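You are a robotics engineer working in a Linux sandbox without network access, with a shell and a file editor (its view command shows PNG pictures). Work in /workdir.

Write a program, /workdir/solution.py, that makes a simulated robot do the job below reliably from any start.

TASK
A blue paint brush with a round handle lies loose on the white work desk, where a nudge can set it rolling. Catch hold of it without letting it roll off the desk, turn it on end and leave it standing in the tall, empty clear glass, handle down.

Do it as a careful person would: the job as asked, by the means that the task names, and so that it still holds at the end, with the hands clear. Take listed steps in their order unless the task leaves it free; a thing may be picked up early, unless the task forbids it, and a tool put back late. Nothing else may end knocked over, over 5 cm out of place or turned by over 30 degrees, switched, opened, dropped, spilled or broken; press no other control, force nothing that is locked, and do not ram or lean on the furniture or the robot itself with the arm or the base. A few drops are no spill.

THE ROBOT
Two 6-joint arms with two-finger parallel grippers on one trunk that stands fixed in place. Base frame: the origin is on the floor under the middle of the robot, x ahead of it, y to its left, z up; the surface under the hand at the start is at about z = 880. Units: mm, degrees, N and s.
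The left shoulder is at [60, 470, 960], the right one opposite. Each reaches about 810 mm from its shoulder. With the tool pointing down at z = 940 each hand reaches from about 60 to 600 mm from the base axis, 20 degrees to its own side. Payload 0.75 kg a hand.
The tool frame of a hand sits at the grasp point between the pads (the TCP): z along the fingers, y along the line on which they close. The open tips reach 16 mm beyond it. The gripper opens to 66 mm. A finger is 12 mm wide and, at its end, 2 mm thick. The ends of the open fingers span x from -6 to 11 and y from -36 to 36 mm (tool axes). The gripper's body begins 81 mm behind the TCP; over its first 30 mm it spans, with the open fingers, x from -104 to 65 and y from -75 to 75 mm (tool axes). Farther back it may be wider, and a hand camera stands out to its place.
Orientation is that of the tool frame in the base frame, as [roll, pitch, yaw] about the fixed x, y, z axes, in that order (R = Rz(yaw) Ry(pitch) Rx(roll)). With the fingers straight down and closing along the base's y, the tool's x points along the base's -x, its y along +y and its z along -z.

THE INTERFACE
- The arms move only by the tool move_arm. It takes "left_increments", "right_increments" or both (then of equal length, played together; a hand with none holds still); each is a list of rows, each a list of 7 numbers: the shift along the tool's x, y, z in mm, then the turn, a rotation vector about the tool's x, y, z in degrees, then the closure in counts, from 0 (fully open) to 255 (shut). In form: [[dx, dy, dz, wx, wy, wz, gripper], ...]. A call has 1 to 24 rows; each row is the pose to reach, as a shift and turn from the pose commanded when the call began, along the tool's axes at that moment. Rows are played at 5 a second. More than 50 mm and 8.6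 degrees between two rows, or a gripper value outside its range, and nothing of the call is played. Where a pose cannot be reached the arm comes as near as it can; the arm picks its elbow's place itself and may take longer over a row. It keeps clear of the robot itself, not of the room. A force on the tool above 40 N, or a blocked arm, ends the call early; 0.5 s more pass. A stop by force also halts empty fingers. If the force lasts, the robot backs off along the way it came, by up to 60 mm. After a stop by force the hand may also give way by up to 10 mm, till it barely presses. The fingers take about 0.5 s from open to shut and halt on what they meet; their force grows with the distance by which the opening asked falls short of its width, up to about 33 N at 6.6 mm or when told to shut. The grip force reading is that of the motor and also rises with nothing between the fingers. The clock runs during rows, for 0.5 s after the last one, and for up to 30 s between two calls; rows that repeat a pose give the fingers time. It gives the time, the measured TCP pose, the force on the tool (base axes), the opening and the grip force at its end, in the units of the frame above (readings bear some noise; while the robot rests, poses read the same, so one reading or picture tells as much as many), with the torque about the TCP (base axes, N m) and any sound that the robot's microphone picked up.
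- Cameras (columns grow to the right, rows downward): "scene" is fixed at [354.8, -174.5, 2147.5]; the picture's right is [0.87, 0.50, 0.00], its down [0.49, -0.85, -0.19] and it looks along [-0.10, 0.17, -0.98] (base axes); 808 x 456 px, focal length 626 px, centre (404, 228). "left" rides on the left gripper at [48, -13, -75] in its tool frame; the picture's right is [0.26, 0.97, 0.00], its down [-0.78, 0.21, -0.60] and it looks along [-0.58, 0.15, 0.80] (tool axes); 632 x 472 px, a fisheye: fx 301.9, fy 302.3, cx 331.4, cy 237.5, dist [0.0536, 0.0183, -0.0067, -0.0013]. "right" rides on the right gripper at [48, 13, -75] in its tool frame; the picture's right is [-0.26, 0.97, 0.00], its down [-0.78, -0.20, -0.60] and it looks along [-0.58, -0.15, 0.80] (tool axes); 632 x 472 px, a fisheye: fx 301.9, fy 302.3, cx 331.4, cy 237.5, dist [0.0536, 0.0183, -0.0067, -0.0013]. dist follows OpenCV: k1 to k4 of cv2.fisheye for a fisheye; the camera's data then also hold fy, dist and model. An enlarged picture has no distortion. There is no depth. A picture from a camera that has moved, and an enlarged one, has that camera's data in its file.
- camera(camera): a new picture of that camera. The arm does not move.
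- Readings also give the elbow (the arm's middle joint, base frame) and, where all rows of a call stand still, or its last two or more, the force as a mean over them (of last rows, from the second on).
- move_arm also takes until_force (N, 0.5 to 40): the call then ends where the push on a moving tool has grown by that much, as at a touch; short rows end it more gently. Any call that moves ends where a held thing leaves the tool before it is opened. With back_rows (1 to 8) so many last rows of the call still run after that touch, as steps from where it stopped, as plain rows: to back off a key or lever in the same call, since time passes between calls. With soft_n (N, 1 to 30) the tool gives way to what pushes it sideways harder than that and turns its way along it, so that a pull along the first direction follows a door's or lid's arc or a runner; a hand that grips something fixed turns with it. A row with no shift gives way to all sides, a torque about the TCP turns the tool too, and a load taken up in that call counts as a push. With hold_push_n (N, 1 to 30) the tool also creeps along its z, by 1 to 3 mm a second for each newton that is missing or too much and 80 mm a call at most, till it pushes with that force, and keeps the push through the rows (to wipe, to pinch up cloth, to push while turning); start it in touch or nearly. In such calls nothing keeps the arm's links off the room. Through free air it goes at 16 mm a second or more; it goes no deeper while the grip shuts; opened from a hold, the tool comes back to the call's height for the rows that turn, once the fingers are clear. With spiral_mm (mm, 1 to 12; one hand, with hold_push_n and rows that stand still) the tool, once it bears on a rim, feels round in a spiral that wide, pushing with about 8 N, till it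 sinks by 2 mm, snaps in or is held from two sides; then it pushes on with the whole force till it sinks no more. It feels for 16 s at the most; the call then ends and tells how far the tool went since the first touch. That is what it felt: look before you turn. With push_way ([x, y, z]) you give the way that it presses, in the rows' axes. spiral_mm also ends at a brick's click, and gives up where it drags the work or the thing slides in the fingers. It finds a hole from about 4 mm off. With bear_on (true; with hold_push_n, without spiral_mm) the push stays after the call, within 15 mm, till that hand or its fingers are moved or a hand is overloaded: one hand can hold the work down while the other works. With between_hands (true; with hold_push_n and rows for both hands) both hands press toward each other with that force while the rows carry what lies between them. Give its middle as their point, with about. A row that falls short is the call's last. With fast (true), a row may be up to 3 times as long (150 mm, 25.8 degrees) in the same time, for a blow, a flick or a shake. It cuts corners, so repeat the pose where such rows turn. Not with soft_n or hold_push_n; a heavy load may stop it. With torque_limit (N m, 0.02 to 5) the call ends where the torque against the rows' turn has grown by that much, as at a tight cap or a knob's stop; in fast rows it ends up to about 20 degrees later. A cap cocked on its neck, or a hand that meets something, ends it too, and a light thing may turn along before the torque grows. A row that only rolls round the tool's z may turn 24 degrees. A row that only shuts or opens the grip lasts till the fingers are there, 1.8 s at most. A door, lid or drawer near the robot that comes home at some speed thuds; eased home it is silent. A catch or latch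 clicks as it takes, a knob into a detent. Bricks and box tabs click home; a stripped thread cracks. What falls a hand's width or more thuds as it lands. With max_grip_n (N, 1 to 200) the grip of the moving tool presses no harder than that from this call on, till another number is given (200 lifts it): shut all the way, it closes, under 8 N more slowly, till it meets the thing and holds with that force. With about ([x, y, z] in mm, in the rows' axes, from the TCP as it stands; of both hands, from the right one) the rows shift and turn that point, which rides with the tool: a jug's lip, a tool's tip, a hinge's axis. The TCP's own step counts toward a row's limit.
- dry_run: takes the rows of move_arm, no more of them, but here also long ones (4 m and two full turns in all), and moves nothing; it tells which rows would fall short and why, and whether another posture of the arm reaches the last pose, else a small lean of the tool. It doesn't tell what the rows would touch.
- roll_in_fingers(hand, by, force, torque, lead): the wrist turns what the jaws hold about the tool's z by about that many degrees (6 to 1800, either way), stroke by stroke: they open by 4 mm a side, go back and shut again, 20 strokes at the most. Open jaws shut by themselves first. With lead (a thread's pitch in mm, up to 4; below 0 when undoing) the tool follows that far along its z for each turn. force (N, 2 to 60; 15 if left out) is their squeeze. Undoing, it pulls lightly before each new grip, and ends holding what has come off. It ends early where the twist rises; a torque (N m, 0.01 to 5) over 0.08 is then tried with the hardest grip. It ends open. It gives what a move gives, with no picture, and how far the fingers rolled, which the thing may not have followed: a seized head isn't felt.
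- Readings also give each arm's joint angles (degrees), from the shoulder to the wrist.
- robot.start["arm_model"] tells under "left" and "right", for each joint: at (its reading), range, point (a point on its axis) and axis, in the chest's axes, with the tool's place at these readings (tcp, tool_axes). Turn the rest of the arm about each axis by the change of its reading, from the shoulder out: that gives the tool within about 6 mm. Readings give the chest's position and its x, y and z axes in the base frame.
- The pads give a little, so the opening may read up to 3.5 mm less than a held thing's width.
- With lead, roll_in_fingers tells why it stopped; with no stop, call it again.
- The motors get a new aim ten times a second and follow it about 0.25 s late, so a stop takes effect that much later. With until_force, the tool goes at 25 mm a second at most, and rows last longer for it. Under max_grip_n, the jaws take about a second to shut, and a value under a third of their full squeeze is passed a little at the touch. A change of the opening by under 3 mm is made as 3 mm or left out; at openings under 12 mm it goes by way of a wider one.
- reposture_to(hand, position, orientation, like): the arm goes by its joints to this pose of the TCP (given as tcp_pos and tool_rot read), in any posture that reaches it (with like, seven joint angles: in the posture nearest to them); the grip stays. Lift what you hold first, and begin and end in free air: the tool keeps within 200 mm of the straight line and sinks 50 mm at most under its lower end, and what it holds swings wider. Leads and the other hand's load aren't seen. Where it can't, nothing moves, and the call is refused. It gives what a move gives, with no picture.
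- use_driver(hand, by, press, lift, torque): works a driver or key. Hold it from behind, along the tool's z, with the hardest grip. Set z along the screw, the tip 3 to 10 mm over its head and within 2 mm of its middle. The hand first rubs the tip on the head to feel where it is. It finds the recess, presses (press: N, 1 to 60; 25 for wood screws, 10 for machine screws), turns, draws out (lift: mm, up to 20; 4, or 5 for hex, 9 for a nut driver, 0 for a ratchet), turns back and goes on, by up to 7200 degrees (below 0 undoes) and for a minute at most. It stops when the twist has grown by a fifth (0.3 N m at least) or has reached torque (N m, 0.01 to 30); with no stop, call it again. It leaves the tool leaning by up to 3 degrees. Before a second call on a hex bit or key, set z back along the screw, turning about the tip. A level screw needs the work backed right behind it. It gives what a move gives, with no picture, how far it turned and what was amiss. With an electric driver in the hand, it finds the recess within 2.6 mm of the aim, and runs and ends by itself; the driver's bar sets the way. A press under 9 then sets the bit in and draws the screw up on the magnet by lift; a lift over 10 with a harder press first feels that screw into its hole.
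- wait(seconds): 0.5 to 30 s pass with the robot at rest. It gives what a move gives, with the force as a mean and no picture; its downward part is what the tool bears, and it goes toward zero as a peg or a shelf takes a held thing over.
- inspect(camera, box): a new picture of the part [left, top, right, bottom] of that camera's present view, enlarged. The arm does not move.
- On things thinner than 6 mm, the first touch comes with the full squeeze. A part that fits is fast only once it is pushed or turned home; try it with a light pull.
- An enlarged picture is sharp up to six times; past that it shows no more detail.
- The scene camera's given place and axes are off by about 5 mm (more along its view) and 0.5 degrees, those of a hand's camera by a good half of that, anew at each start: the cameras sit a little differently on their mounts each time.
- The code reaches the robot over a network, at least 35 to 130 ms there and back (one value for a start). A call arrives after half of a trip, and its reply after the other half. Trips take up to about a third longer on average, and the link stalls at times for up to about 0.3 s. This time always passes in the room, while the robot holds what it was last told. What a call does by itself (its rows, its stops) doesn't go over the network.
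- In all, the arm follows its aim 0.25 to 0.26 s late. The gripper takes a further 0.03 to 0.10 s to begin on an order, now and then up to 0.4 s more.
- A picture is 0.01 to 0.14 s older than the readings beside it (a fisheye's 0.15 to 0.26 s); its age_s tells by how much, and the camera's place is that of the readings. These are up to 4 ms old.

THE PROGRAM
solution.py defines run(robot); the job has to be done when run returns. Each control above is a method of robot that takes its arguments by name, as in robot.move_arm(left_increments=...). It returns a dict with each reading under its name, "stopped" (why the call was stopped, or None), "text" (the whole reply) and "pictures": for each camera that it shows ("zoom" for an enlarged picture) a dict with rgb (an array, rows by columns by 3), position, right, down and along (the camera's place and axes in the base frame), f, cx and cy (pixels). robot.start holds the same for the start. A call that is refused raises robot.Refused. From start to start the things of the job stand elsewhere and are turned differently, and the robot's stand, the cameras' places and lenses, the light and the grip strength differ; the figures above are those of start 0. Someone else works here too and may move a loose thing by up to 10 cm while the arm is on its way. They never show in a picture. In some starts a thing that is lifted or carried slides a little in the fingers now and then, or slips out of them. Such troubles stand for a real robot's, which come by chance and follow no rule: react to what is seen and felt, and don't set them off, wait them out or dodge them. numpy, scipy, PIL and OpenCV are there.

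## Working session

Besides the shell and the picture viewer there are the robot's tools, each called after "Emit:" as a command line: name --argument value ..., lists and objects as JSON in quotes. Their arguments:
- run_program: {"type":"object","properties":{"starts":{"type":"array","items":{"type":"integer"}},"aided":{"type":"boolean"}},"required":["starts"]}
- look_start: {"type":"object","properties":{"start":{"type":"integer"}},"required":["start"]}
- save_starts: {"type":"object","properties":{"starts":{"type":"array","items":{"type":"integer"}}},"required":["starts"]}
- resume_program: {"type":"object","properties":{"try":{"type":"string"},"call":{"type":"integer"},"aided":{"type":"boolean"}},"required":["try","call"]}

Start 0 reads:
time_s: 0.0
left_tcp_pos: [303.4, 183.1, 1080.7]
left_tool_rot: [179.5, -0.3, 180.0]
left_ft_force: [-0.3, 0.8, -0.6]
left_moment: [-0.01, -0.03, 0.01]
left_finger_gap: 65.9
left_grasp_force: 0.0
left_joint angles: [49.7, 3.8, 0.0, 81.4, 0.0, 95.4, 49.6]
left_elbow: [110.9, 409.9, 1255.0]
right_tcp_pos: [280.1, -75.6, 1079.7]
right_tool_rot: [-179.4, -0.3, 180.0]
right_ft_force: [0.4, 0.4, -0.3]
right_moment: [0.06, -0.02, 0.02]
right_finger_gap: 65.9
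right_grasp_force: 0.0
right_joint angles: [60.8, 20.3, 0.0, 58.3, 0.0, 102.1, 60.8]
right_elbow: [137.9, -330.0, 1220.9]
chest position: [-0.1, -0.2, 959.9]
chest axes: [[1.0, 0.0, 0.0], [0.0, 1.0, 0.0], [0.0, 0.0, 1.0]]
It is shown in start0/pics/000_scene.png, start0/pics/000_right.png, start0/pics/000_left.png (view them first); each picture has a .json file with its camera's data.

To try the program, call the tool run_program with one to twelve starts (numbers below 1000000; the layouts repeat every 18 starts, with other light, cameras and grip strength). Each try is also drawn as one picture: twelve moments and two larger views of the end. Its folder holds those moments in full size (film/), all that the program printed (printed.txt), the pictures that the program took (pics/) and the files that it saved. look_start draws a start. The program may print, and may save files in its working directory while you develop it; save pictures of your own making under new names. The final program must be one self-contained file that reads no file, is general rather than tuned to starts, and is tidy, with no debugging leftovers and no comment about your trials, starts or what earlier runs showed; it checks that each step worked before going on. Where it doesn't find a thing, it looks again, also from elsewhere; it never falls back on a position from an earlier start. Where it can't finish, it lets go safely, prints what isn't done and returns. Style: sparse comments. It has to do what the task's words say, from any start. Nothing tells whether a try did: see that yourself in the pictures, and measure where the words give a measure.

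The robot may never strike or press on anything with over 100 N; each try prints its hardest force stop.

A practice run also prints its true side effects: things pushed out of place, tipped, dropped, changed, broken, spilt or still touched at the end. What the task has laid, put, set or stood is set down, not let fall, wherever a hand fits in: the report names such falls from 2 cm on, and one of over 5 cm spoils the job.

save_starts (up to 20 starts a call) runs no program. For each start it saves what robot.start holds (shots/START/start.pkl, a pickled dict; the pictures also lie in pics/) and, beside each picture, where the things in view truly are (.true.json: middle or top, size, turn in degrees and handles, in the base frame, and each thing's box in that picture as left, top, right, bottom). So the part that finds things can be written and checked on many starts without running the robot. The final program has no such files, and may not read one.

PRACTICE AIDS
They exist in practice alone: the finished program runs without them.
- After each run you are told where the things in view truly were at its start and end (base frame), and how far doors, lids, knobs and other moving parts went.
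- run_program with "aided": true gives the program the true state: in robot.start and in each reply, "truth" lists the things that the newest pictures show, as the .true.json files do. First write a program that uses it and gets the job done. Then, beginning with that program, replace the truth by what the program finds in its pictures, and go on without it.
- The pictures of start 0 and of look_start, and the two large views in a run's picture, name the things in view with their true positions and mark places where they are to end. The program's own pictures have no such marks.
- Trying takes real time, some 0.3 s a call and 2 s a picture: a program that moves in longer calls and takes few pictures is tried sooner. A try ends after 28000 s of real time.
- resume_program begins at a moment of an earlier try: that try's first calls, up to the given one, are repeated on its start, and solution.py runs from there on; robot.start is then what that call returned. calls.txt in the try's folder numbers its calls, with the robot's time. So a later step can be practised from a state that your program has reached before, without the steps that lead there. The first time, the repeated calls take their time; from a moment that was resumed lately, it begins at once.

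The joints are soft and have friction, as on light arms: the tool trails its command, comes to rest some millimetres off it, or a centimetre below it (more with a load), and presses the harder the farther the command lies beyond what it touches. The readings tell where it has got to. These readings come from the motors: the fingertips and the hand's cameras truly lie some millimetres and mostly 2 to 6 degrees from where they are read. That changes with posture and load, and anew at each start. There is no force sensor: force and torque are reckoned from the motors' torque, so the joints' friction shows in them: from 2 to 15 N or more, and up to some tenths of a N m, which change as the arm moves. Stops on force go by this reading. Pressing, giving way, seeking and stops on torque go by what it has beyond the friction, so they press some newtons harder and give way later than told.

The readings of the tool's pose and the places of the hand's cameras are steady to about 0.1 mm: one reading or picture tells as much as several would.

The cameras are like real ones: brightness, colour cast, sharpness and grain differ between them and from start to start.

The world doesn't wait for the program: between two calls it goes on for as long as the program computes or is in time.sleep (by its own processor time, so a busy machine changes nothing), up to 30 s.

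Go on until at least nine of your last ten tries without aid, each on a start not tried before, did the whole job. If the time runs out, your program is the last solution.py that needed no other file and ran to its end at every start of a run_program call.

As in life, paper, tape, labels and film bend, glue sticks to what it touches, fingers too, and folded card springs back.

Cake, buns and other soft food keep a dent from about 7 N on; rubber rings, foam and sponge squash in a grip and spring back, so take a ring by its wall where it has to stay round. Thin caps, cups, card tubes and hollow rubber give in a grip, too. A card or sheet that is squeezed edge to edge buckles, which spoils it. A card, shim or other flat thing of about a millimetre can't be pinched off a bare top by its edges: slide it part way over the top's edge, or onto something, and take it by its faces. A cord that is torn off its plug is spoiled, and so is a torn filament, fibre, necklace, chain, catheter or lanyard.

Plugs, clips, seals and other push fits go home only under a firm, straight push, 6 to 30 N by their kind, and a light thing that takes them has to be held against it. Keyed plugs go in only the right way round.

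```bash
cd /workdir; ls -laR . | head -50; for f in start0/pics/*.json; do echo $f; cat $f; echo; done; nproc; python3 -V
```

```text
.:
total 16
drwxr-xr-x  4 agent agent 4096 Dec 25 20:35 .
drwxr-xr-x 22 root  root  4096 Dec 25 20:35 ..
drwxr-xr-x  2 agent agent 4096 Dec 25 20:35 pics
drwxr-xr-x  3 agent agent 4096 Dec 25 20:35 start0

./pics:
total 8
drwxr-xr-x 2 agent agent 4096 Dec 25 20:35 .
drwxr-xr-x 4 agent agent 4096 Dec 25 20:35 ..

./start0:
total 12
drwxr-xr-x 3 agent agent 4096 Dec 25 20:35 .
drwxr-xr-x 4 agent agent 4096 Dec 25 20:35 ..
drwxr-xr-x 2 agent agent 4096 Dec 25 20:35 pics

./start0/pics:
total 1404
drwxr-xr-x 2 agent agent   4096 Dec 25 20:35 .
drwxr-xr-x 3 agent agent   4096 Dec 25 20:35 ..
-rw-r--r-- 1 agent agent    272 Jan  1  1970 000_left.json
-rw-r--r-- 1 agent agent 446871 Jan  1  1970 000_left.png
-rw-r--r-- 1 agent agent    272 Jan  1  1970 000_right.json
-rw-r--r-- 1 agent agent 373488 Jan  1  1970 000_right.png
-rw-r--r-- 1 agent agent    196 Jan  1  1970 000_scene.json
-rw-r--r-- 1 agent agent 586886 Jan  1  1970 000_scene.png
start0/pics/000_left.json
{"position": [255.9, 169.7, 1155.2], "right": [-0.2572, 0.9664, 0.0078], "down": [0.7792, 0.2026, 0.5931], "along": [0.5716, 0.1585, -0.8051], "f": 301.9, "cx": 331.4, "cy": 237.5, "fy": 302.3, "dist": [0.0536, 0.0183, -0.0067, -0.0013], "model": "fisheye", "age_s": 0.21}
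start0/pics/000_right.json
{"position": [232.4, -61.9, 1154.1], "right": [0.2546, 0.967, -0.014], "down": [0.7797, -0.1966, 0.5946], "along": [0.5721, -0.1622, -0.804], "f": 301.9, "cx": 331.4, "cy": 237.5, "fy": 302.3, "dist": [0.0536, 0.0183, -0.0067, -0.0013], "model": "fisheye", "age_s": 0.182}
start0/pics/000_scene.json
{"position": [354.8, -174.5, 2147.5], "right": [0.8651, 0.5016, 0.0], "down": [0.4922, -0.8489, -0.1926], "along": [-0.0966, 0.1666, -0.9813], "f": 626.4, "cx": 404.0, "cy": 228.0, "age_s": 0.041}
2
Python 3.13.15
```

View /workdir/start0/pics/000_scene.png

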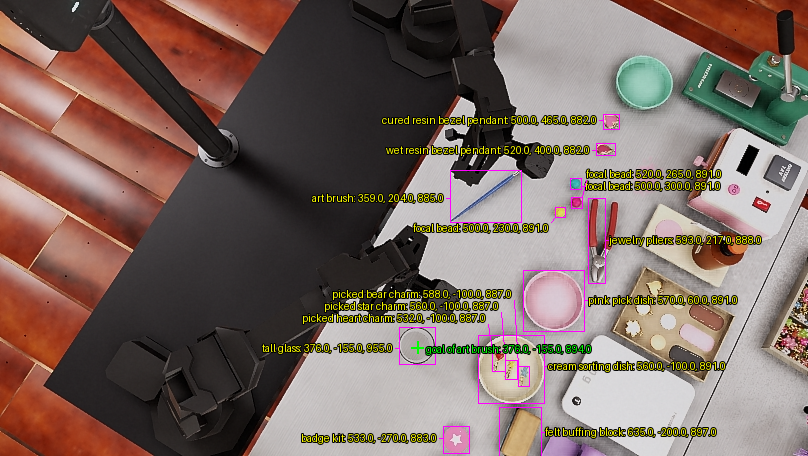

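View /workdir/start0/pics/000_right.png

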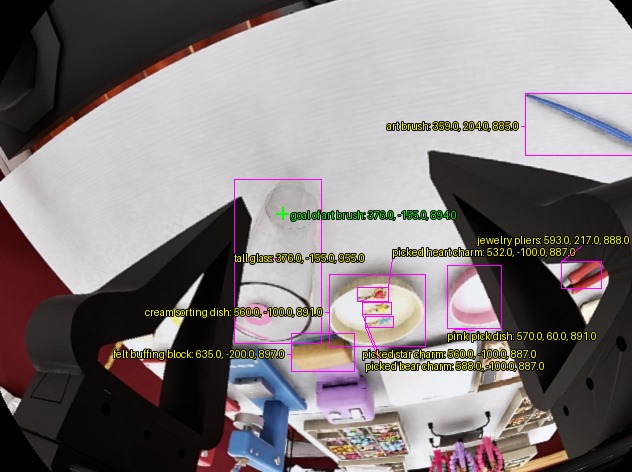

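View /workdir/start0/pics/000_left.png

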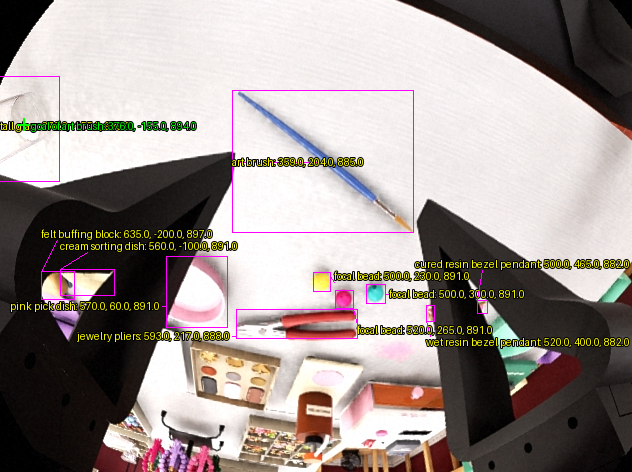

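Emit:
save_starts --starts '[0,1,2,3,4,5,6,7,8,9,10,11,12,13,14,15,16,17]'

```text
shots/0: start.pkl, pics/000_scene.true.json, pics/000_right.true.json, pics/000_left.true.json
shots/1: start.pkl, pics/000_scene.true.json, pics/000_right.true.json, pics/000_left.true.json
shots/2: start.pkl, pics/000_scene.true.json, pics/000_right.true.json, pics/000_left.true.json
shots/3: start.pkl, pics/000_scene.true.json, pics/000_right.true.json, pics/000_left.true.json
shots/4: start.pkl, pics/000_scene.true.json, pics/000_right.true.json, pics/000_left.true.json
shots/5: start.pkl, pics/000_scene.true.json, pics/000_right.true.json, pics/000_left.true.json
shots/6: start.pkl, pics/000_scene.true.json, pics/000_right.true.json, pics/000_left.true.json
shots/7: start.pkl, pics/000_scene.true.json, pics/000_right.true.json, pics/000_left.true.json
shots/8: start.pkl, pics/000_scene.true.json, pics/000_right.true.json, pics/000_left.true.json
shots/9: start.pkl, pics/000_scene.true.json, pics/000_right.true.json, pics/000_left.true.json
shots/10: start.pkl, pics/000_scene.true.json, pics/000_right.true.json, pics/000_left.true.json
shots/11: start.pkl, pics/000_scene.true.json, pics/000_right.true.json, pics/000_left.true.json
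shots/12: start.pkl, pics/000_scene.true.json, pics/000_right.true.json, pics/000_left.true.json
shots/13: start.pkl, pics/000_scene.true.json, pics/000_right.true.json, pics/000_left.true.json
shots/14: start.pkl, pics/000_scene.true.json, pics/000_right.true.json, pics/000_left.true.json
shots/15: start.pkl, pics/000_scene.true.json, pics/000_right.true.json, pics/000_left.true.json
shots/16: start.pkl, pics/000_scene.true.json, pics/000_right.true.json, pics/000_left.true.json
shots/17: start.pkl, pics/000_scene.true.json, pics/000_right.true.json, pics/000_left.true.json
```

```bash
cd /workdir; ls -R shots/0; cat shots/0/pics/000_scene.true.json; echo; python3 -c "
import pickle,pprint
s=pickle.load(open('shots/0/start.pkl','rb'))
for k,v in s.items():
    if k=='pictures':
        for c,p in v.items():
            print(c,{a:(b if a!='rgb' else b.shape) for a,b in p.items()})
    else:
        print(k, end=': '); pprint.pprint(v,width=200)
"
```

```text
shots/0:
pics
start.pkl

shots/0/pics:
000_left.json
000_left.png
000_left.true.json
000_right.json
000_right.png
000_right.true.json
000_scene.json
000_scene.png
000_scene.true.json
{"time_s": 0.0, "things": [{"name": "art brush", "centre": [359.0, 204.0, 885.0], "size": [225.0, 9.0, 10.0], "yaw": 66.0, "tilt": 0, "foot_top_z": [880.0, 890.0], "box": [450, 170, 521, 222]}, {"name": "jar of brushes", "top": [376.0, -155.0, 894.0], "size": [41.0, 41.0], "yaw": -113.0}, {"name": "tall glass", "centre": [376.0, -155.0, 955.0], "size": [64.0, 62.0, 150.0], "yaw": -113.0, "tilt": 0, "foot_top_z": [880.0, 1030.0], "box": [399, 327, 435, 364]}, {"name": "focal bead", "centre": [500.0, 230.0, 891.0], "size": [22.0, 22.0, 22.0], "yaw": -90.0, "tilt": 0, "foot_top_z": [880.0, 902.0], "box": [555, 207, 565, 217]}, {"name": "focal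 bead", "centre": [500.0, 300.0, 891.0], "size": [22.0, 22.0, 22.0], "yaw": -90.0, "tilt": 0, "foot_top_z": [880.0, 902.0], "box": [570, 178, 581, 189]}, {"name": "focal bead", "centre": [520.0, 265.0, 891.0], "size": [22.0, 22.0, 22.0], "yaw": -90.0, "tilt": 0, "foot_top_z": [880.0, 902.0], "box": [571, 197, 582, 208]}, {"name": "picked heart charm", "centre": [532.0, -100.0, 887.0], "size": [40.0, 21.0, 7.0], "yaw": -84.0, "tilt": 0, "foot_top_z": [884.0, 891.0], "box": [492, 351, 505, 371]}, {"name": "picked star charm", "centre": [560.0, -100.0, 887.0], "size": [40.0, 21.0, 7.0], "yaw": -90.0, "tilt": 0, "foot_top_z": [884.0, 891.0], "box": [505, 360, 517, 379]}, {"name": "cream sorting dish", "centre": [560.0, -100.0, 891.0], "size": [125.0, 125.0, 22.0], "yaw": -90.0, "tilt": 0, "foot_top_z": [880.0, 902.0], "box": [478, 335, 544, 403]}, {"name": "jewelry pliers", "centre": [593.0, 217.0, 888.0], "size": [173.0, 40.0, 16.0], "yaw": -70.0, "tilt": 1, "foot_top_z": [878.0, 897.0], "handles": [[586.0, 257.0, 887.0]], "box": [588, 198, 605, 283]}, {"name": "pink pick dish", "centre": [570.0, 60.0, 891.0], "size": [115.0, 115.0, 22.0], "yaw": -90.0, "tilt": 0, "foot_top_z": [880.0, 902.0], "box": [523, 270, 584, 331]}, {"name": "picked bear charm", "centre": [588.0, -100.0, 887.0], "size": [40.0, 21.0, 7.0], "yaw": -90.0, "tilt": 0, "foot_top_z": [884.0, 891.0], "box": [518, 366, 529, 386]}, {"name": "wet resin bezel pendant", "centre": [520.0, 400.0, 882.0], "size": [32.0, 30.0, 5.0], "yaw": -70.0, "tilt": 0, "foot_top_z": [880.0, 885.0], "box": [596, 143, 615, 155]}, {"name": "badge kit", "centre": [533.0, -270.0, 883.0], "size": [42.0, 42.0, 6.0], "yaw": -90.0, "tilt": 0, "foot_top_z": [880.0, 886.0], "box": [443, 426, 469, 453]}, {"name": "cured resin bezel pendant",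 "centre": [500.0, 465.0, 882.0], "size": [32.0, 30.0, 5.0], "yaw": -105.0, "tilt": 0, "foot_top_z": [880.0, 885.0], "box": [603, 114, 619, 129]}, {"name": "felt buffing block", "centre": [635.0, -200.0, 897.0], "size": [90.0, 50.0, 34.0], "yaw": -85.0, "tilt": 0, "foot_top_z": [880.0, 914.0], "box": [499, 407, 541, 456]}]}
stopped: None
text: ('time_s: 0.0\n'
 'left_tcp_pos: [303.4, 183.1, 1080.7]\n'
 'left_tool_rot: [179.5, -0.3, 180.0]\n'
 'left_ft_force: [-0.3, 0.8, -0.6]\n'
 'left_moment: [-0.01, -0.03, 0.01]\n'
 'left_finger_gap: 65.9\n'
 'left_grasp_force: 0.0\n'
 'left_joint angles: [49.7, 3.8, 0.0, 81.4, 0.0, 95.4, 49.6]\n'
 'left_elbow: [110.9, 409.9, 1255.0]\n'
 'right_tcp_pos: [280.1, -75.6, 1079.7]\n'
 'right_tool_rot: [-179.4, -0.3, 180.0]\n'
 'right_ft_force: [0.4, 0.4, -0.3]\n'
 'right_moment: [0.06, -0.02, 0.02]\n'
 'right_finger_gap: 65.9\n'
 'right_grasp_force: 0.0\n'
 'right_joint angles: [60.8, 20.3, 0.0, 58.3, 0.0, 102.1, 60.8]\n'
 'right_elbow: [137.9, -330.0, 1220.9]\n'
 'chest position: [-0.1, -0.2, 959.9]\n'
 'chest axes: [[1.0, 0.0, 0.0], [0.0, 1.0, 0.0], [0.0, 0.0, 1.0]]')
time_s: 0.0
left_tcp_pos: [303.4, 183.1, 1080.7]
left_tool_rot: [179.5, -0.3, 180.0]
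left_ft_force: [-0.3, 0.8, -0.6]
left_moment: [-0.01, -0.03, 0.01]
left_finger_gap: 65.9
left_grasp_force: 0.0
left_joint angles: [49.7, 3.8, 0.0, 81.4, 0.0, 95.4, 49.6]
left_elbow: [110.9, 409.9, 1255.0]
right_tcp_pos: [280.1, -75.6, 1079.7]
right_tool_rot: [-179.4, -0.3, 180.0]
right_ft_force: [0.4, 0.4, -0.3]
right_moment: [0.06, -0.02, 0.02]
right_finger_gap: 65.9
right_grasp_force: 0.0
right_joint angles: [60.8, 20.3, 0.0, 58.3, 0.0, 102.1, 60.8]
right_elbow: [137.9, -330.0, 1220.9]
chest position: [-0.1, -0.2, 959.9]
chest axes: [[1.0, 0.0, 0.0], [0.0, 1.0, 0.0], [0.0, 0.0, 1.0]]
scene {'position': array([ 354.8, -174.5, 2147.5]), 'right': array([0.8651, 0.5016, 0.    ]), 'down': array([ 0.4922, -0.8489, -0.1926]), 'along': array([-0.0966,  0.1666, -0.9813]), 'f': 626.4, 'cx': 404.0, 'cy': 228.0, 'age_s': 0.041, 'rgb': (456, 808, 3)}
right {'position': array([ 232.4,  -61.9, 1154.1]), 'right': array([ 0.2546,  0.967 , -0.014 ]), 'down': array([ 0.7797, -0.1966,  0.5946]), 'along': array([ 0.5721, -0.1622, -0.804 ]), 'f': 301.9, 'cx': 331.4, 'cy': 237.5, 'fy': 302.3, 'dist': array([ 0.0536,  0.0183, -0.0067, -0.0013]), 'model': 'fisheye', 'age_s': 0.182, 'rgb': (472, 632, 3)}
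left {'position': array([ 255.9,  169.7, 1155.2]), 'right': array([-0.2572,  0.9664,  0.0078]), 'down': array([0.7792, 0.2026, 0.5931]), 'along': array([ 0.5716,  0.1585, -0.8051]), 'f': 301.9, 'cx': 331.4, 'cy': 237.5, 'fy': 302.3, 'dist': array([ 0.0536,  0.0183, -0.0067, -0.0013]), 'model': 'fisheye', 'age_s': 0.21, 'rgb': (472, 632, 3)}
arm_model: {'left': {'at': [49.68, 3.79, 0.0, 81.4, -0.01, 95.39, 49.63],
          'axis': [[0.0, 0.0, -1.0], [0.7625, 0.647, 0.0], [0.0, 0.0, 0.0], [0.7625, 0.647, 0.0], [-0.6448, 0.7598, -0.0838], [0.7624, 0.6471, 0.0001], [0.0065, -0.0079, 0.9999]],
          'point': [[60.0, 470.0, -48.0], [60.0, 470.0, 0.0], [60.0, 470.0, 0.0], [111.3, 409.6, 295.4], [240.2, 257.6, 312.2], [304.7, 181.6, 320.5], [304.0, 182.5, 215.8]],
          'range': [[-175.0, 175.0], [-104.0, 70.0], [0.0, 0.0], [2.0, 178.0], [-175.0, 175.0], [-105.0, 126.0], [-175.0, 175.0]],
          'slides': [False, False, False, False, False, False, False],
          'tcp': [303.5, 183.2, 120.8],
          'tool_axes': [[-1.0, 0.0001, 0.0057], [0.0001, 1.0, 0.0079], [-0.0057, 0.0079, -1.0]]},
 'right': {'at': [60.83, 20.35, 0.0, 58.32, 0.01, 102.06, 60.78],
           'axis': [[0.0, 0.0, 1.0], [-0.8732, 0.4874, 0.0], [0.0, 0.0, 0.0], [-0.8732, 0.4874, 0.0], [0.4779, 0.8562, 0.1964], [-0.8732, 0.4874, 0.0001], [-0.0063, -0.0112, -0.9999]],
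           'point': [[60.0, -470.0, -48.1], [60.0, -470.0, 0.0], [60.0, -470.0, 0.0], [138.1, -330.2, 260.6], [233.6, -158.9, 299.9], [281.4, -73.3, 319.5], [280.8, -74.5, 214.8]],
           'range': [[-175.0, 175.0], [-104.0, 70.0], [0.0, 0.0], [2.0, 178.0], [-175.0, 175.0], [-105.0, 126.0], [-175.0, 175.0]],
           'slides': [False, False, False, False, False, False, False],
           'tcp': [280.2, -75.5, 119.8],
           'tool_axes': [[-1.0, -0.0002, 0.0055], [-0.0002, 0.9999, -0.0112], [-0.0055, -0.0112, -0.9999]]}}
```

```bash
cd /workdir; python3 -c "
import pickle,json,numpy as np
from PIL import Image
for i in range(18):
    s=pickle.load(open(f'shots/{i}/start.pkl','rb'))
    T={}
    for c in ['scene','left','right']:
        for t in json.load(open(f'shots/{i}/pics/000_{c}.true.json'))['things']:
            T[t['name']]=t
    b=T.get('art brush');g=T.get('tall glass');j=T.get('jar of brushes')
    print(i,'brush',b and (b['centre'],b['size'],b['yaw']),'glass',g and (g['centre'],g['size']), j and (j['top'],j['size']))
    print('    ',s['left_tcp_pos'],s['right_tcp_pos'],s['pictures']['scene']['position'],s['pictures']['scene']['f'],s['chest position'], s['arm_model']['left']['point'][1])
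for k in range(3):
    W=Image.new('RGB',(808*2,456*3))
    for j in range(6):
        W.paste(Image.open(f'shots/{k*6+j}/pics/000_scene.png'),((j%2)*808,(j//2)*456))
    W.save(f'pics/m{k}.png')
"
```

```text
0 brush ([359.0, 204.0, 885.0], [225.0, 9.0, 10.0], 66.0) glass ([376.0, -155.0, 955.0], [64.0, 62.0, 150.0]) ([376.0, -155.0, 894.0], [41.0, 41.0])
     [303.4, 183.1, 1080.7] [280.1, -75.6, 1079.7] [ 354.8 -174.5 2147.5] 626.4 [-0.1, -0.2, 959.9] [60.0, 470.0, 0.0]
1 brush ([381.0, 196.0, 885.0], [225.0, 9.0, 10.0], -47.0) glass ([322.0, 36.0, 955.0], [64.0, 62.0, 150.0]) ([322.0, 36.0, 894.0], [41.0, 41.0])
     [367.1, 289.3, 1080.4] [288.7, -29.8, 1078.7] [ 283.2  258.2 2119.4] 626.4 [0.1, 0.0, 959.9] [60.0, 470.0, 0.0]
2 brush ([306.0, 194.0, 885.0], [225.0, 9.0, 10.0], -4.0) glass ([385.0, -119.0, 955.0], [64.0, 62.0, 150.0]) ([385.0, -119.0, 894.0], [41.0, 41.0])
     [346.8, 235.0, 1081.3] [276.4, -87.5, 1079.6] [ 266.3 -246.5 2114.2] 626.4 [-0.1, -0.1, 959.8] [60.0, 470.0, 0.0]
3 brush ([419.0, 185.0, 885.0], [225.0, 9.0, 10.0], 173.0) glass ([362.0, -133.0, 955.0], [64.0, 62.0, 150.0]) ([362.0, -133.0, 894.0], [41.0, 41.0])
     [315.0, 162.7, 1080.4] [279.5, -76.6, 1080.0] [ 420.8 -189.7 1767.5] 626.4 [0.0, -0.2, 959.9] [60.0, 470.0, 0.0]
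4 brush ([384.0, 141.0, 885.0], [225.0, 9.0, 10.0], 146.0) glass ([407.0, -89.0, 955.0], [64.0, 62.0, 150.0]) ([407.0, -89.0, 894.0], [41.0, 41.0])
     [261.2, 126.8, 1079.7] [276.7, -87.3, 1079.4] [ 548.8  -25.8 1716. ] 626.4 [-0.1, 0.0, 960.2] [60.0, 470.0, 0.0]
5 brush ([368.0, 122.0, 885.0], [225.0, 9.0, 10.0], -154.0) glass ([235.0, -175.0, 955.0], [64.0, 62.0, 150.0]) ([235.0, -175.0, 894.0], [41.0, 41.0])
     [269.2, 109.9, 1080.2] [312.6, -167.5, 1110.8] [ 136.  -209.4 1774. ] 626.4 [0.0, -0.1, 959.9] [60.0, 470.0, 0.0]
6 brush ([393.0, 226.0, 885.0], [225.0, 9.0, 10.0], 54.0) glass ([384.0, -16.0, 955.0], [64.0, 62.0, 150.0]) ([384.0, -16.0, 894.0], [41.0, 41.0])
     [315.7, 274.2, 1080.8] [289.7, -22.8, 1081.0] [ 474.9  103.6 1764.2] 626.4 [-0.1, -0.2, 959.9] [60.0, 470.0, 0.0]
7 brush ([399.0, 144.0, 885.0], [225.0, 9.0, 10.0], -114.0) glass ([492.0, -22.0, 955.0], [64.0, 62.0, 150.0]) ([492.0, -22.0, 894.0], [41.0, 41.0])
     [293.9, 198.6, 1146.3] [283.9, -59.2, 1079.3] [  59.    46.7 1732.2] 626.4 [-0.1, -0.0, 960.0] [60.0, 470.0, 0.0]
8 brush ([395.0, 162.0, 885.0], [225.0, 9.0, 10.0], -131.0) glass ([349.0, -216.0, 955.0], [64.0, 62.0, 150.0]) ([349.0, -216.0, 894.0], [41.0, 41.0])
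     [272.5, 99.5, 1080.2] [267.1, -113.3, 1080.5] [ 343.7 -259.3 2125.9] 626.4 [-0.0, -0.0, 959.9] [60.0, 470.0, 0.0]
9 brush ([425.0, 352.0, 885.0], [225.0, 9.0, 10.0], -124.0) glass ([496.0, -73.0, 955.0], [64.0, 62.0, 150.0]) ([496.0, -73.0, 894.0], [41.0, 41.0])
     [328.7, 259.8, 1081.0] [288.2, -35.7, 1079.3] [ 445.2  218.5 1834.5] 509.5 [-0.1, 0.1, 959.9] [60.0, 470.0, 0.0]
10 brush ([381.0, 248.0, 885.0], [225.0, 9.0, 10.0], -120.0) glass ([354.0, -14.0, 955.0], [64.0, 62.0, 150.0]) ([354.0, -14.0, 894.0], [41.0, 41.0])
     [375.7, 340.5, 1100.5] [285.7, -50.5, 1078.3] [ 335.7   -2.2 1784.9] 626.4 [0.0, 0.2, 960.1] [60.0, 470.0, 0.0]
11 brush ([313.0, 141.0, 885.0], [225.0, 9.0, 10.0], -53.0) glass ([241.0, -45.0, 955.0], [64.0, 62.0, 150.0]) ([241.0, -45.0, 894.0], [41.0, 41.0])
     [315.7, 161.0, 1080.2] [276.6, -88.7, 1079.3] [ 122.6 -129.2 1747. ] 626.4 [0.1, -0.1, 959.9] [60.0, 470.0, 0.0]
12 brush ([392.0, 155.0, 885.0], [225.0, 9.0, 10.0], 33.0) glass ([446.0, -144.0, 955.0], [64.0, 62.0, 150.0]) ([446.0, -144.0, 894.0], [41.0, 41.0])
     [272.2, 100.9, 1079.9] [265.3, -117.2, 1080.5] [ 306.6  100.3 1789.8] 624.7 [-0.2, 0.1, 960.0] [60.0, 470.0, 0.0]
13 brush ([349.0, 266.0, 885.0], [225.0, 9.0, 10.0], -29.0) glass ([255.0, -166.0, 955.0], [64.0, 62.0, 150.0]) ([255.0, -166.0, 894.0], [41.0, 41.0])
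     [292.1, 200.9, 1122.0] [281.3, -71.0, 1079.1] [ 280.7  340.  1814.9] 487.8 [-0.1, -0.1, 960.2] [60.0, 470.0, 0.0]
14 brush ([365.0, 341.0, 885.0], [225.0, 9.0, 10.0], -115.0) glass None ([320.0, 0.0, 894.0], [41.0, 41.0])
     [302.7, 390.9, 1154.3] [396.1, -469.6, 1037.0] [  57.8   98.7 1962.9] 626.4 [-0.1, 0.1, 960.2] [60.0, 470.0, 0.0]
15 brush ([364.0, 153.0, 885.0], [225.0, 9.0, 10.0], -57.0) glass ([288.0, -192.0, 955.0], [64.0, 62.0, 150.0]) ([288.0, -192.0, 894.0], [41.0, 41.0])
     [278.9, 80.9, 1079.2] [311.7, -167.4, 1081.4] [ -45.6   15.7 1744.5] 626.4 [-0.1, 0.0, 959.9] [60.0, 470.0, 0.0]
16 brush ([326.0, 189.0, 885.0], [225.0, 9.0, 10.0], -175.0) glass ([261.0, 86.0, 955.0], [64.0, 62.0, 150.0]) ([261.0, 86.0, 894.0], [41.0, 41.0])
     [369.4, 398.3, 1146.6] [290.1, -13.8, 1078.9] [ -71.4  187.3 1750.9] 626.4 [0.1, 0.0, 960.1] [60.0, 470.0, 0.0]
17 brush ([385.0, 129.0, 885.0], [225.0, 9.0, 10.0], -171.0) glass ([330.0, -93.0, 955.0], [64.0, 62.0, 150.0]) ([330.0, -93.0, 894.0], [41.0, 41.0])
     [266.6, 115.3, 1080.1] [262.0, -124.2, 1129.6] [ 496.6 -131.2 1739.2] 626.4 [-0.1, 0.1, 960.1] [60.0, 470.0, 0.0]
```

View /workdir/pics/m0.png

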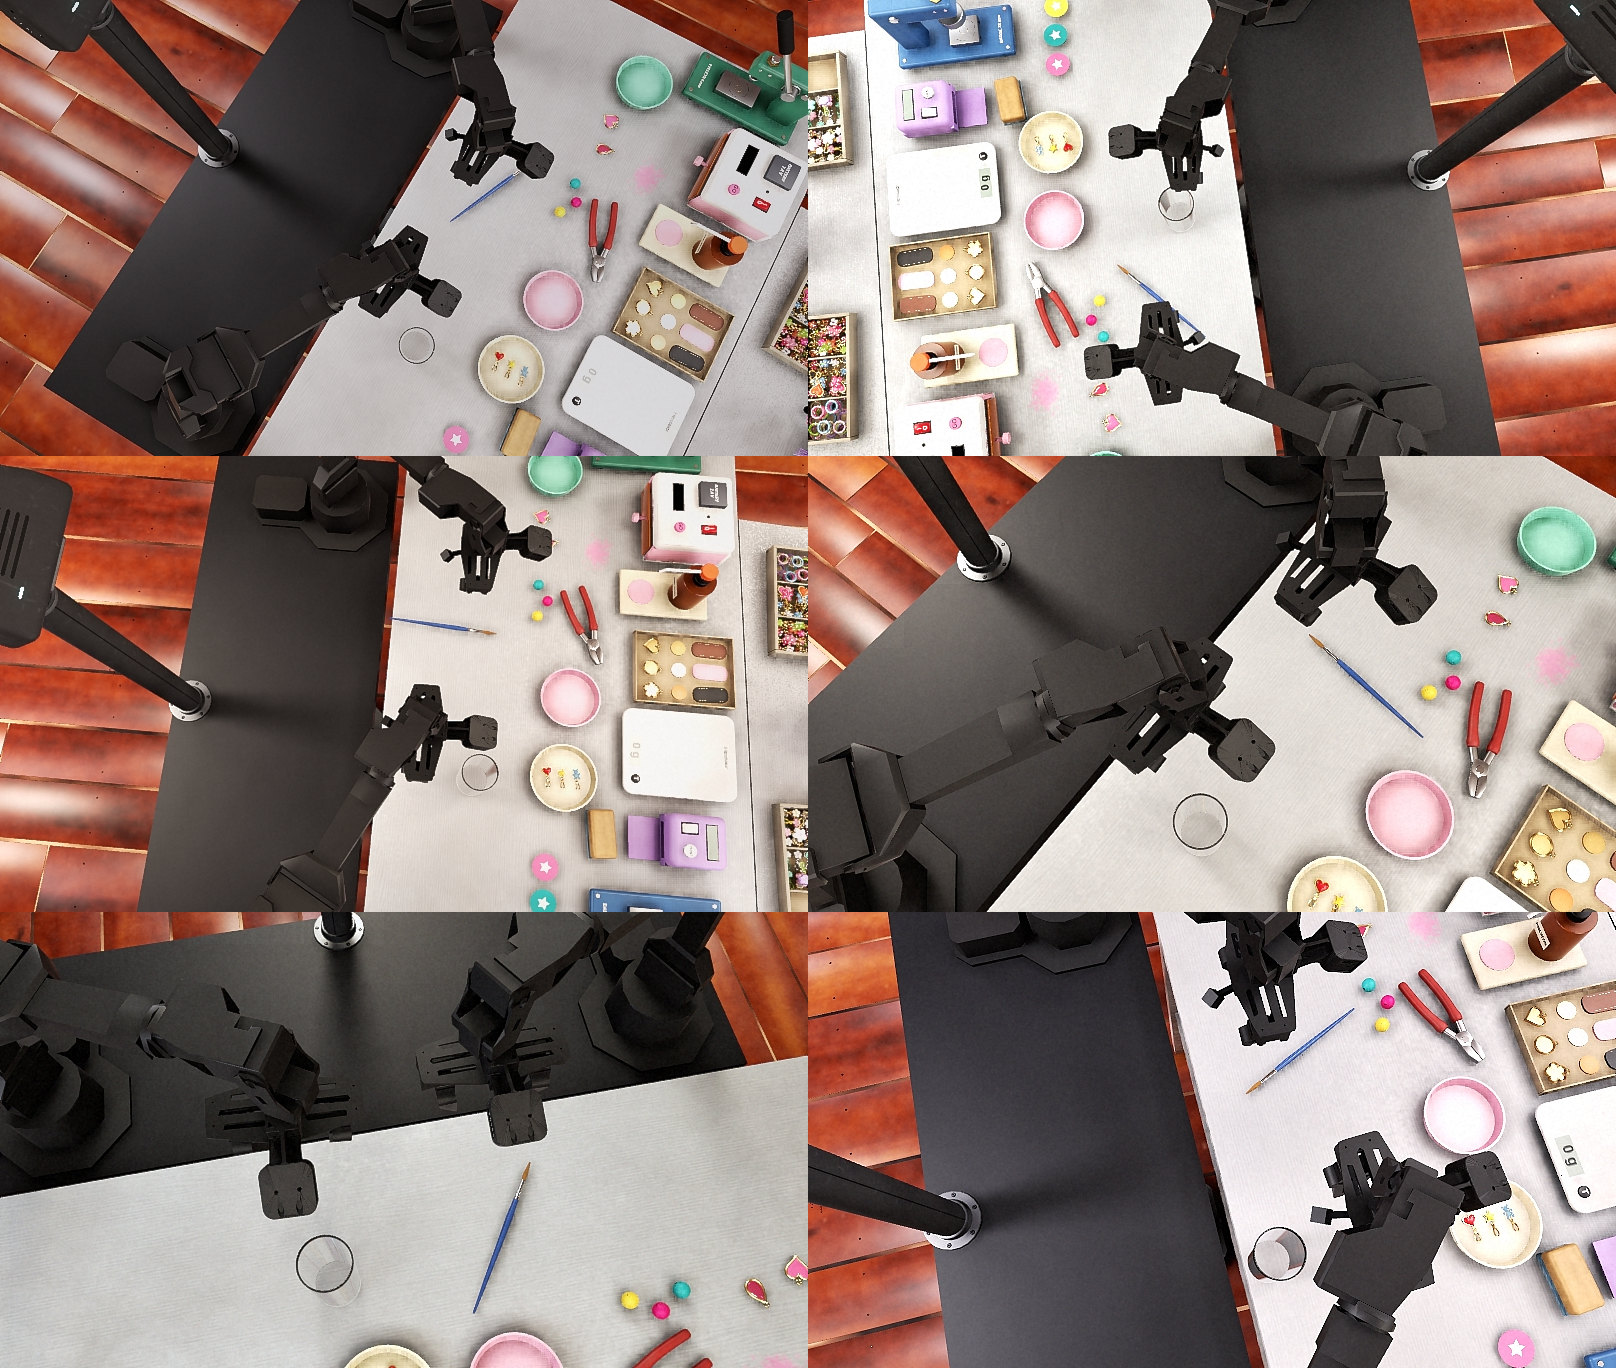

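View /workdir/pics/m1.png

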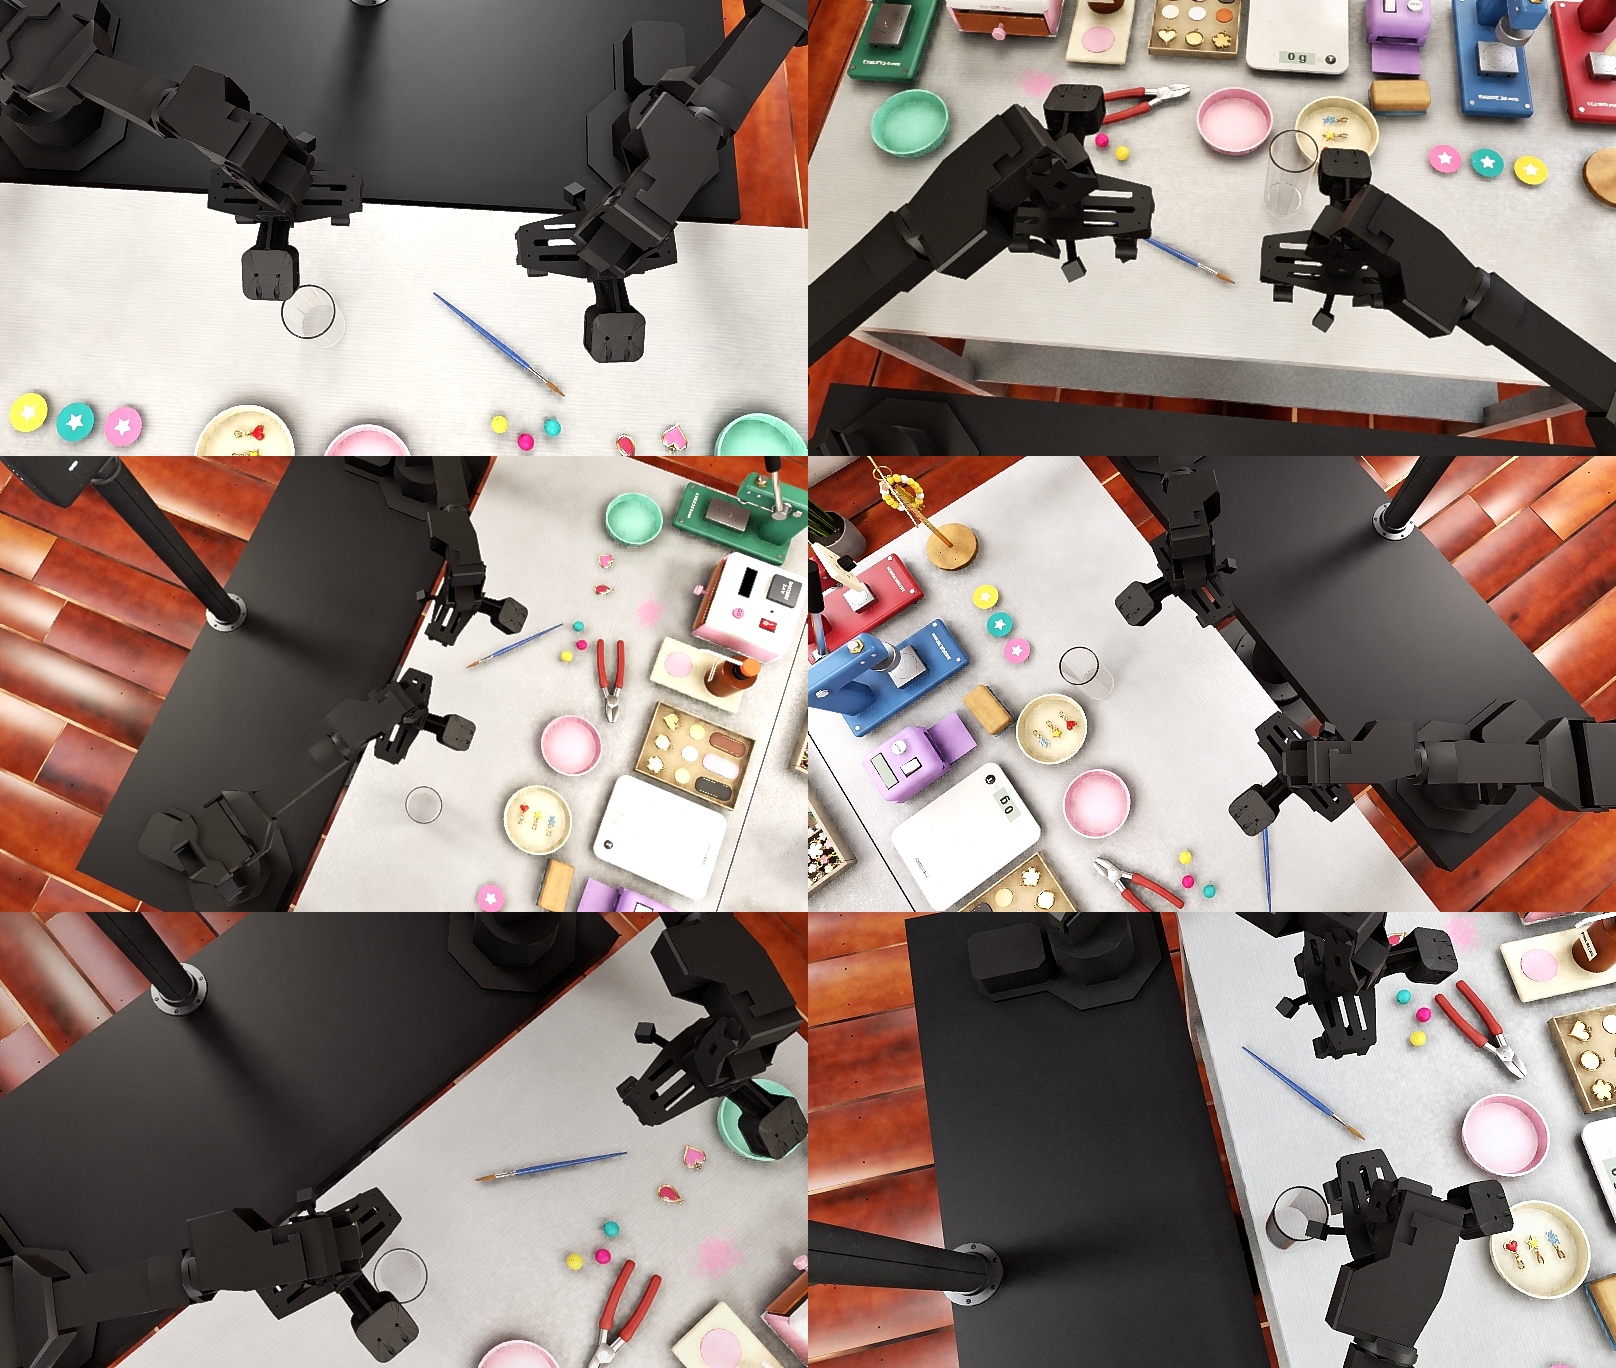

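View /workdir/pics/m2.png

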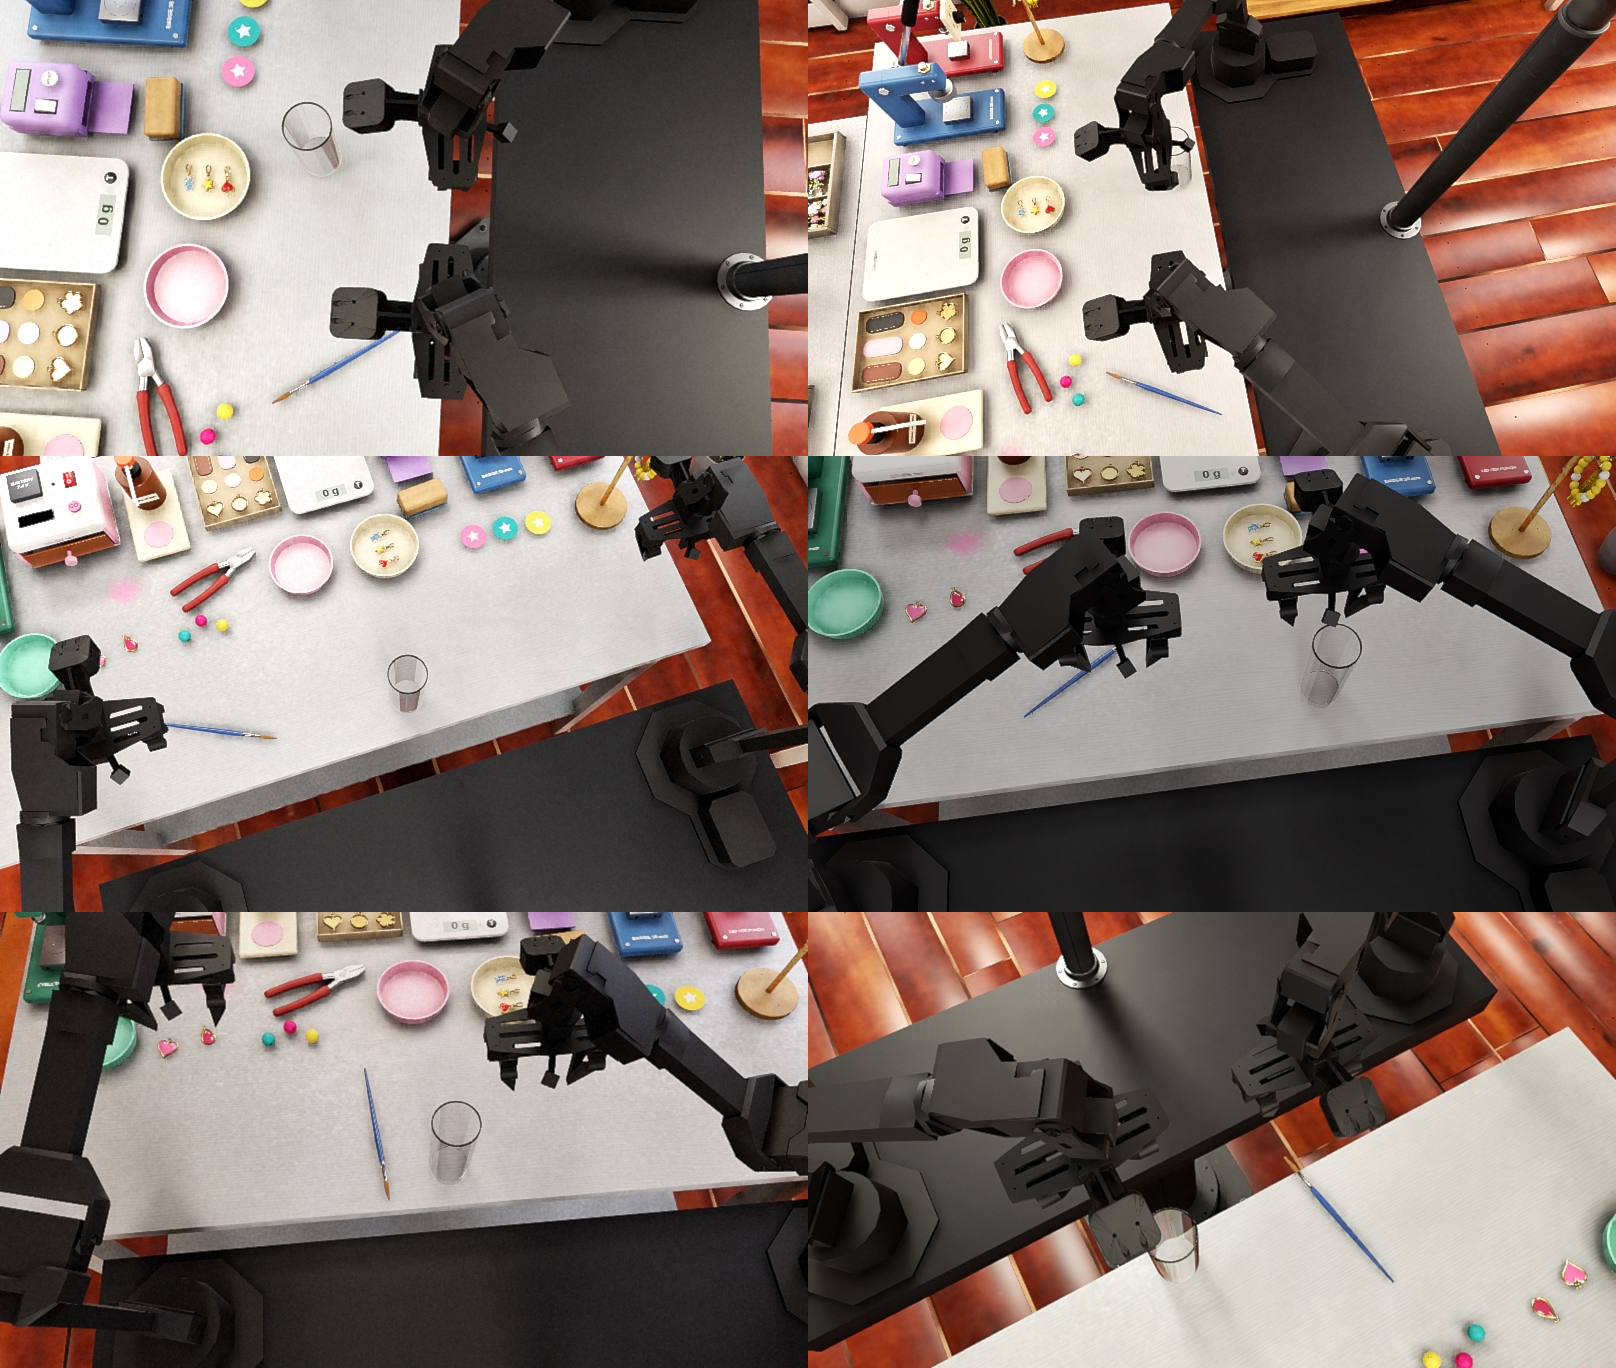

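```bash
mkdir -p /workdir/dev; cd /workdir; cat > dev/base.py <<'EOF'
import numpy as np, cv2, pickle, time
from scipy.spatial.transform import Rotation as Rot

def rpy(a): return Rot.from_euler('xyz', a, degrees=True).as_matrix()
def unit(v):
    v=np.asarray(v,float); return v/np.linalg.norm(v)
def frame(z,x):
    z=unit(z); x=unit(np.asarray(x,float)-z*np.dot(x,z)); return np.column_stack([x,np.cross(z,x),z])

class Arm:
    def __init__(s, robot, side):
        s.robot=robot; s.side=side; s.read(robot.start); s.cp=s.p.copy(); s.cR=s.R.copy(); s.grip=0
    def read(s,r):
        s.p=np.array(r[s.side+'_tcp_pos'],float); s.R=rpy(r[s.side+'_tool_rot']); s.q=np.array(r[s.side+'_joint angles']); s.f=np.array(r[s.side+'_ft_force']); s.gap=r[s.side+'_finger_gap']; s.last=r
    def go(s,p,R=None,grip=None,step=35,turn=7,hold=0,**kw):
        p=np.array(p,float); R=s.cR if R is None else R
        if grip is not None: s.grip=grip
        n=int(max(1,np.ceil(np.linalg.norm(p-s.cp)/step),np.ceil(np.degrees(Rot.from_matrix(s.cR.T@R).magnitude())/turn)))
        rv=Rot.from_matrix(s.cR.T@R).as_rotvec(); p0=s.cp.copy(); R0=s.cR.copy()
        poses=[(p0+(p-p0)*k/n, R0@Rot.from_rotvec(rv*k/n).as_matrix()) for k in range(1,n+1)]
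        poses+=poses[-1:]*hold
        for i in range(0,len(poses),24):
            ch=poses[i:i+24]
            rows=[[*(s.cR.T@(a-s.cp)),*Rot.from_matrix(s.cR.T@b).as_rotvec(degrees=True),s.grip] for a,b in ch]
            rows=[[float(v) for v in r] for r in rows]
            r=s.robot.move_arm(**{s.side+'_increments':rows},**kw)
            s.cp,s.cR=ch[-1]; s.read(r)
        print(s.side,'cmd',s.cp.round(1),'err',(s.p-s.cp).round(1),'rot',Rot.from_matrix(s.R@s.cR.T).as_rotvec(degrees=True).round(1),'q',s.q,'f',s.f,'gap',s.gap,'stop',r['stopped'],'t',r['time_s'], list(r.get('pictures',{})))
        return r
EOF
cat dev/base.py > solution.py; cat >> solution.py <<'EOF'

def run(robot):
    L=Arm(robot,'left'); Rr=Arm(robot,'right')
    log=[]
    D=frame([0,0,-1],[-1,0,0])
    r=L.go(L.p+[0,0,100],D); print(r['text']); print(r.keys())
    Rr.go(Rr.p+[0,0,100],D)
    Rr.go([280,-400,1180],D)
    L.go([280,430,1180],D)
    r=robot.camera(camera='scene'); print(r['text']); print(r.keys()); log.append(r)
    r=robot.inspect(camera='scene',box=[440,150,560,240]); print(r['text']); log.append(r)
    print({k:(v if k!='rgb' else v.shape) for k,v in r['pictures']['zoom'].items()})
    r=robot.inspect(camera='scene',box=[380,310,460,380]); log.append(r)
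    print({k:(v if k!='rgb' else v.shape) for k,v in r['pictures']['zoom'].items()})
    r=robot.dry_run(left_increments=[[0,-500,0,0,0,0,0],[0,-900,0,0,0,0,0]]); print(r)
    H=frame([0,-1,0],[0,0,-1])
    L.go([300,300,1180],frame([0,0,-1],[0,1,0]))
    L.go([300,0,1180],H,grip=220)
    r=robot.camera(camera='left'); log.append(r)
    r=robot.camera(camera='scene'); log.append(r)
    r=robot.inspect(camera='left',box=[150,50,480,300]); log.append(r)
    print({k:(v if k!='rgb' else v.shape) for k,v in r['pictures']['zoom'].items()})
    Rr.go([300,-250,1180],frame([0,1,0],[0,0,-1]))
    r=robot.camera(camera='right'); log.append(r)
    L.go([300,0,1180],frame([0,-1,0],[-1,0,0]))
    r=robot.camera(camera='scene'); log.append(r)
    r=robot.camera(camera='right'); log.append(r)
    pickle.dump(log,open('log.pkl','wb'))
EOF
```

```text
(no output)
```

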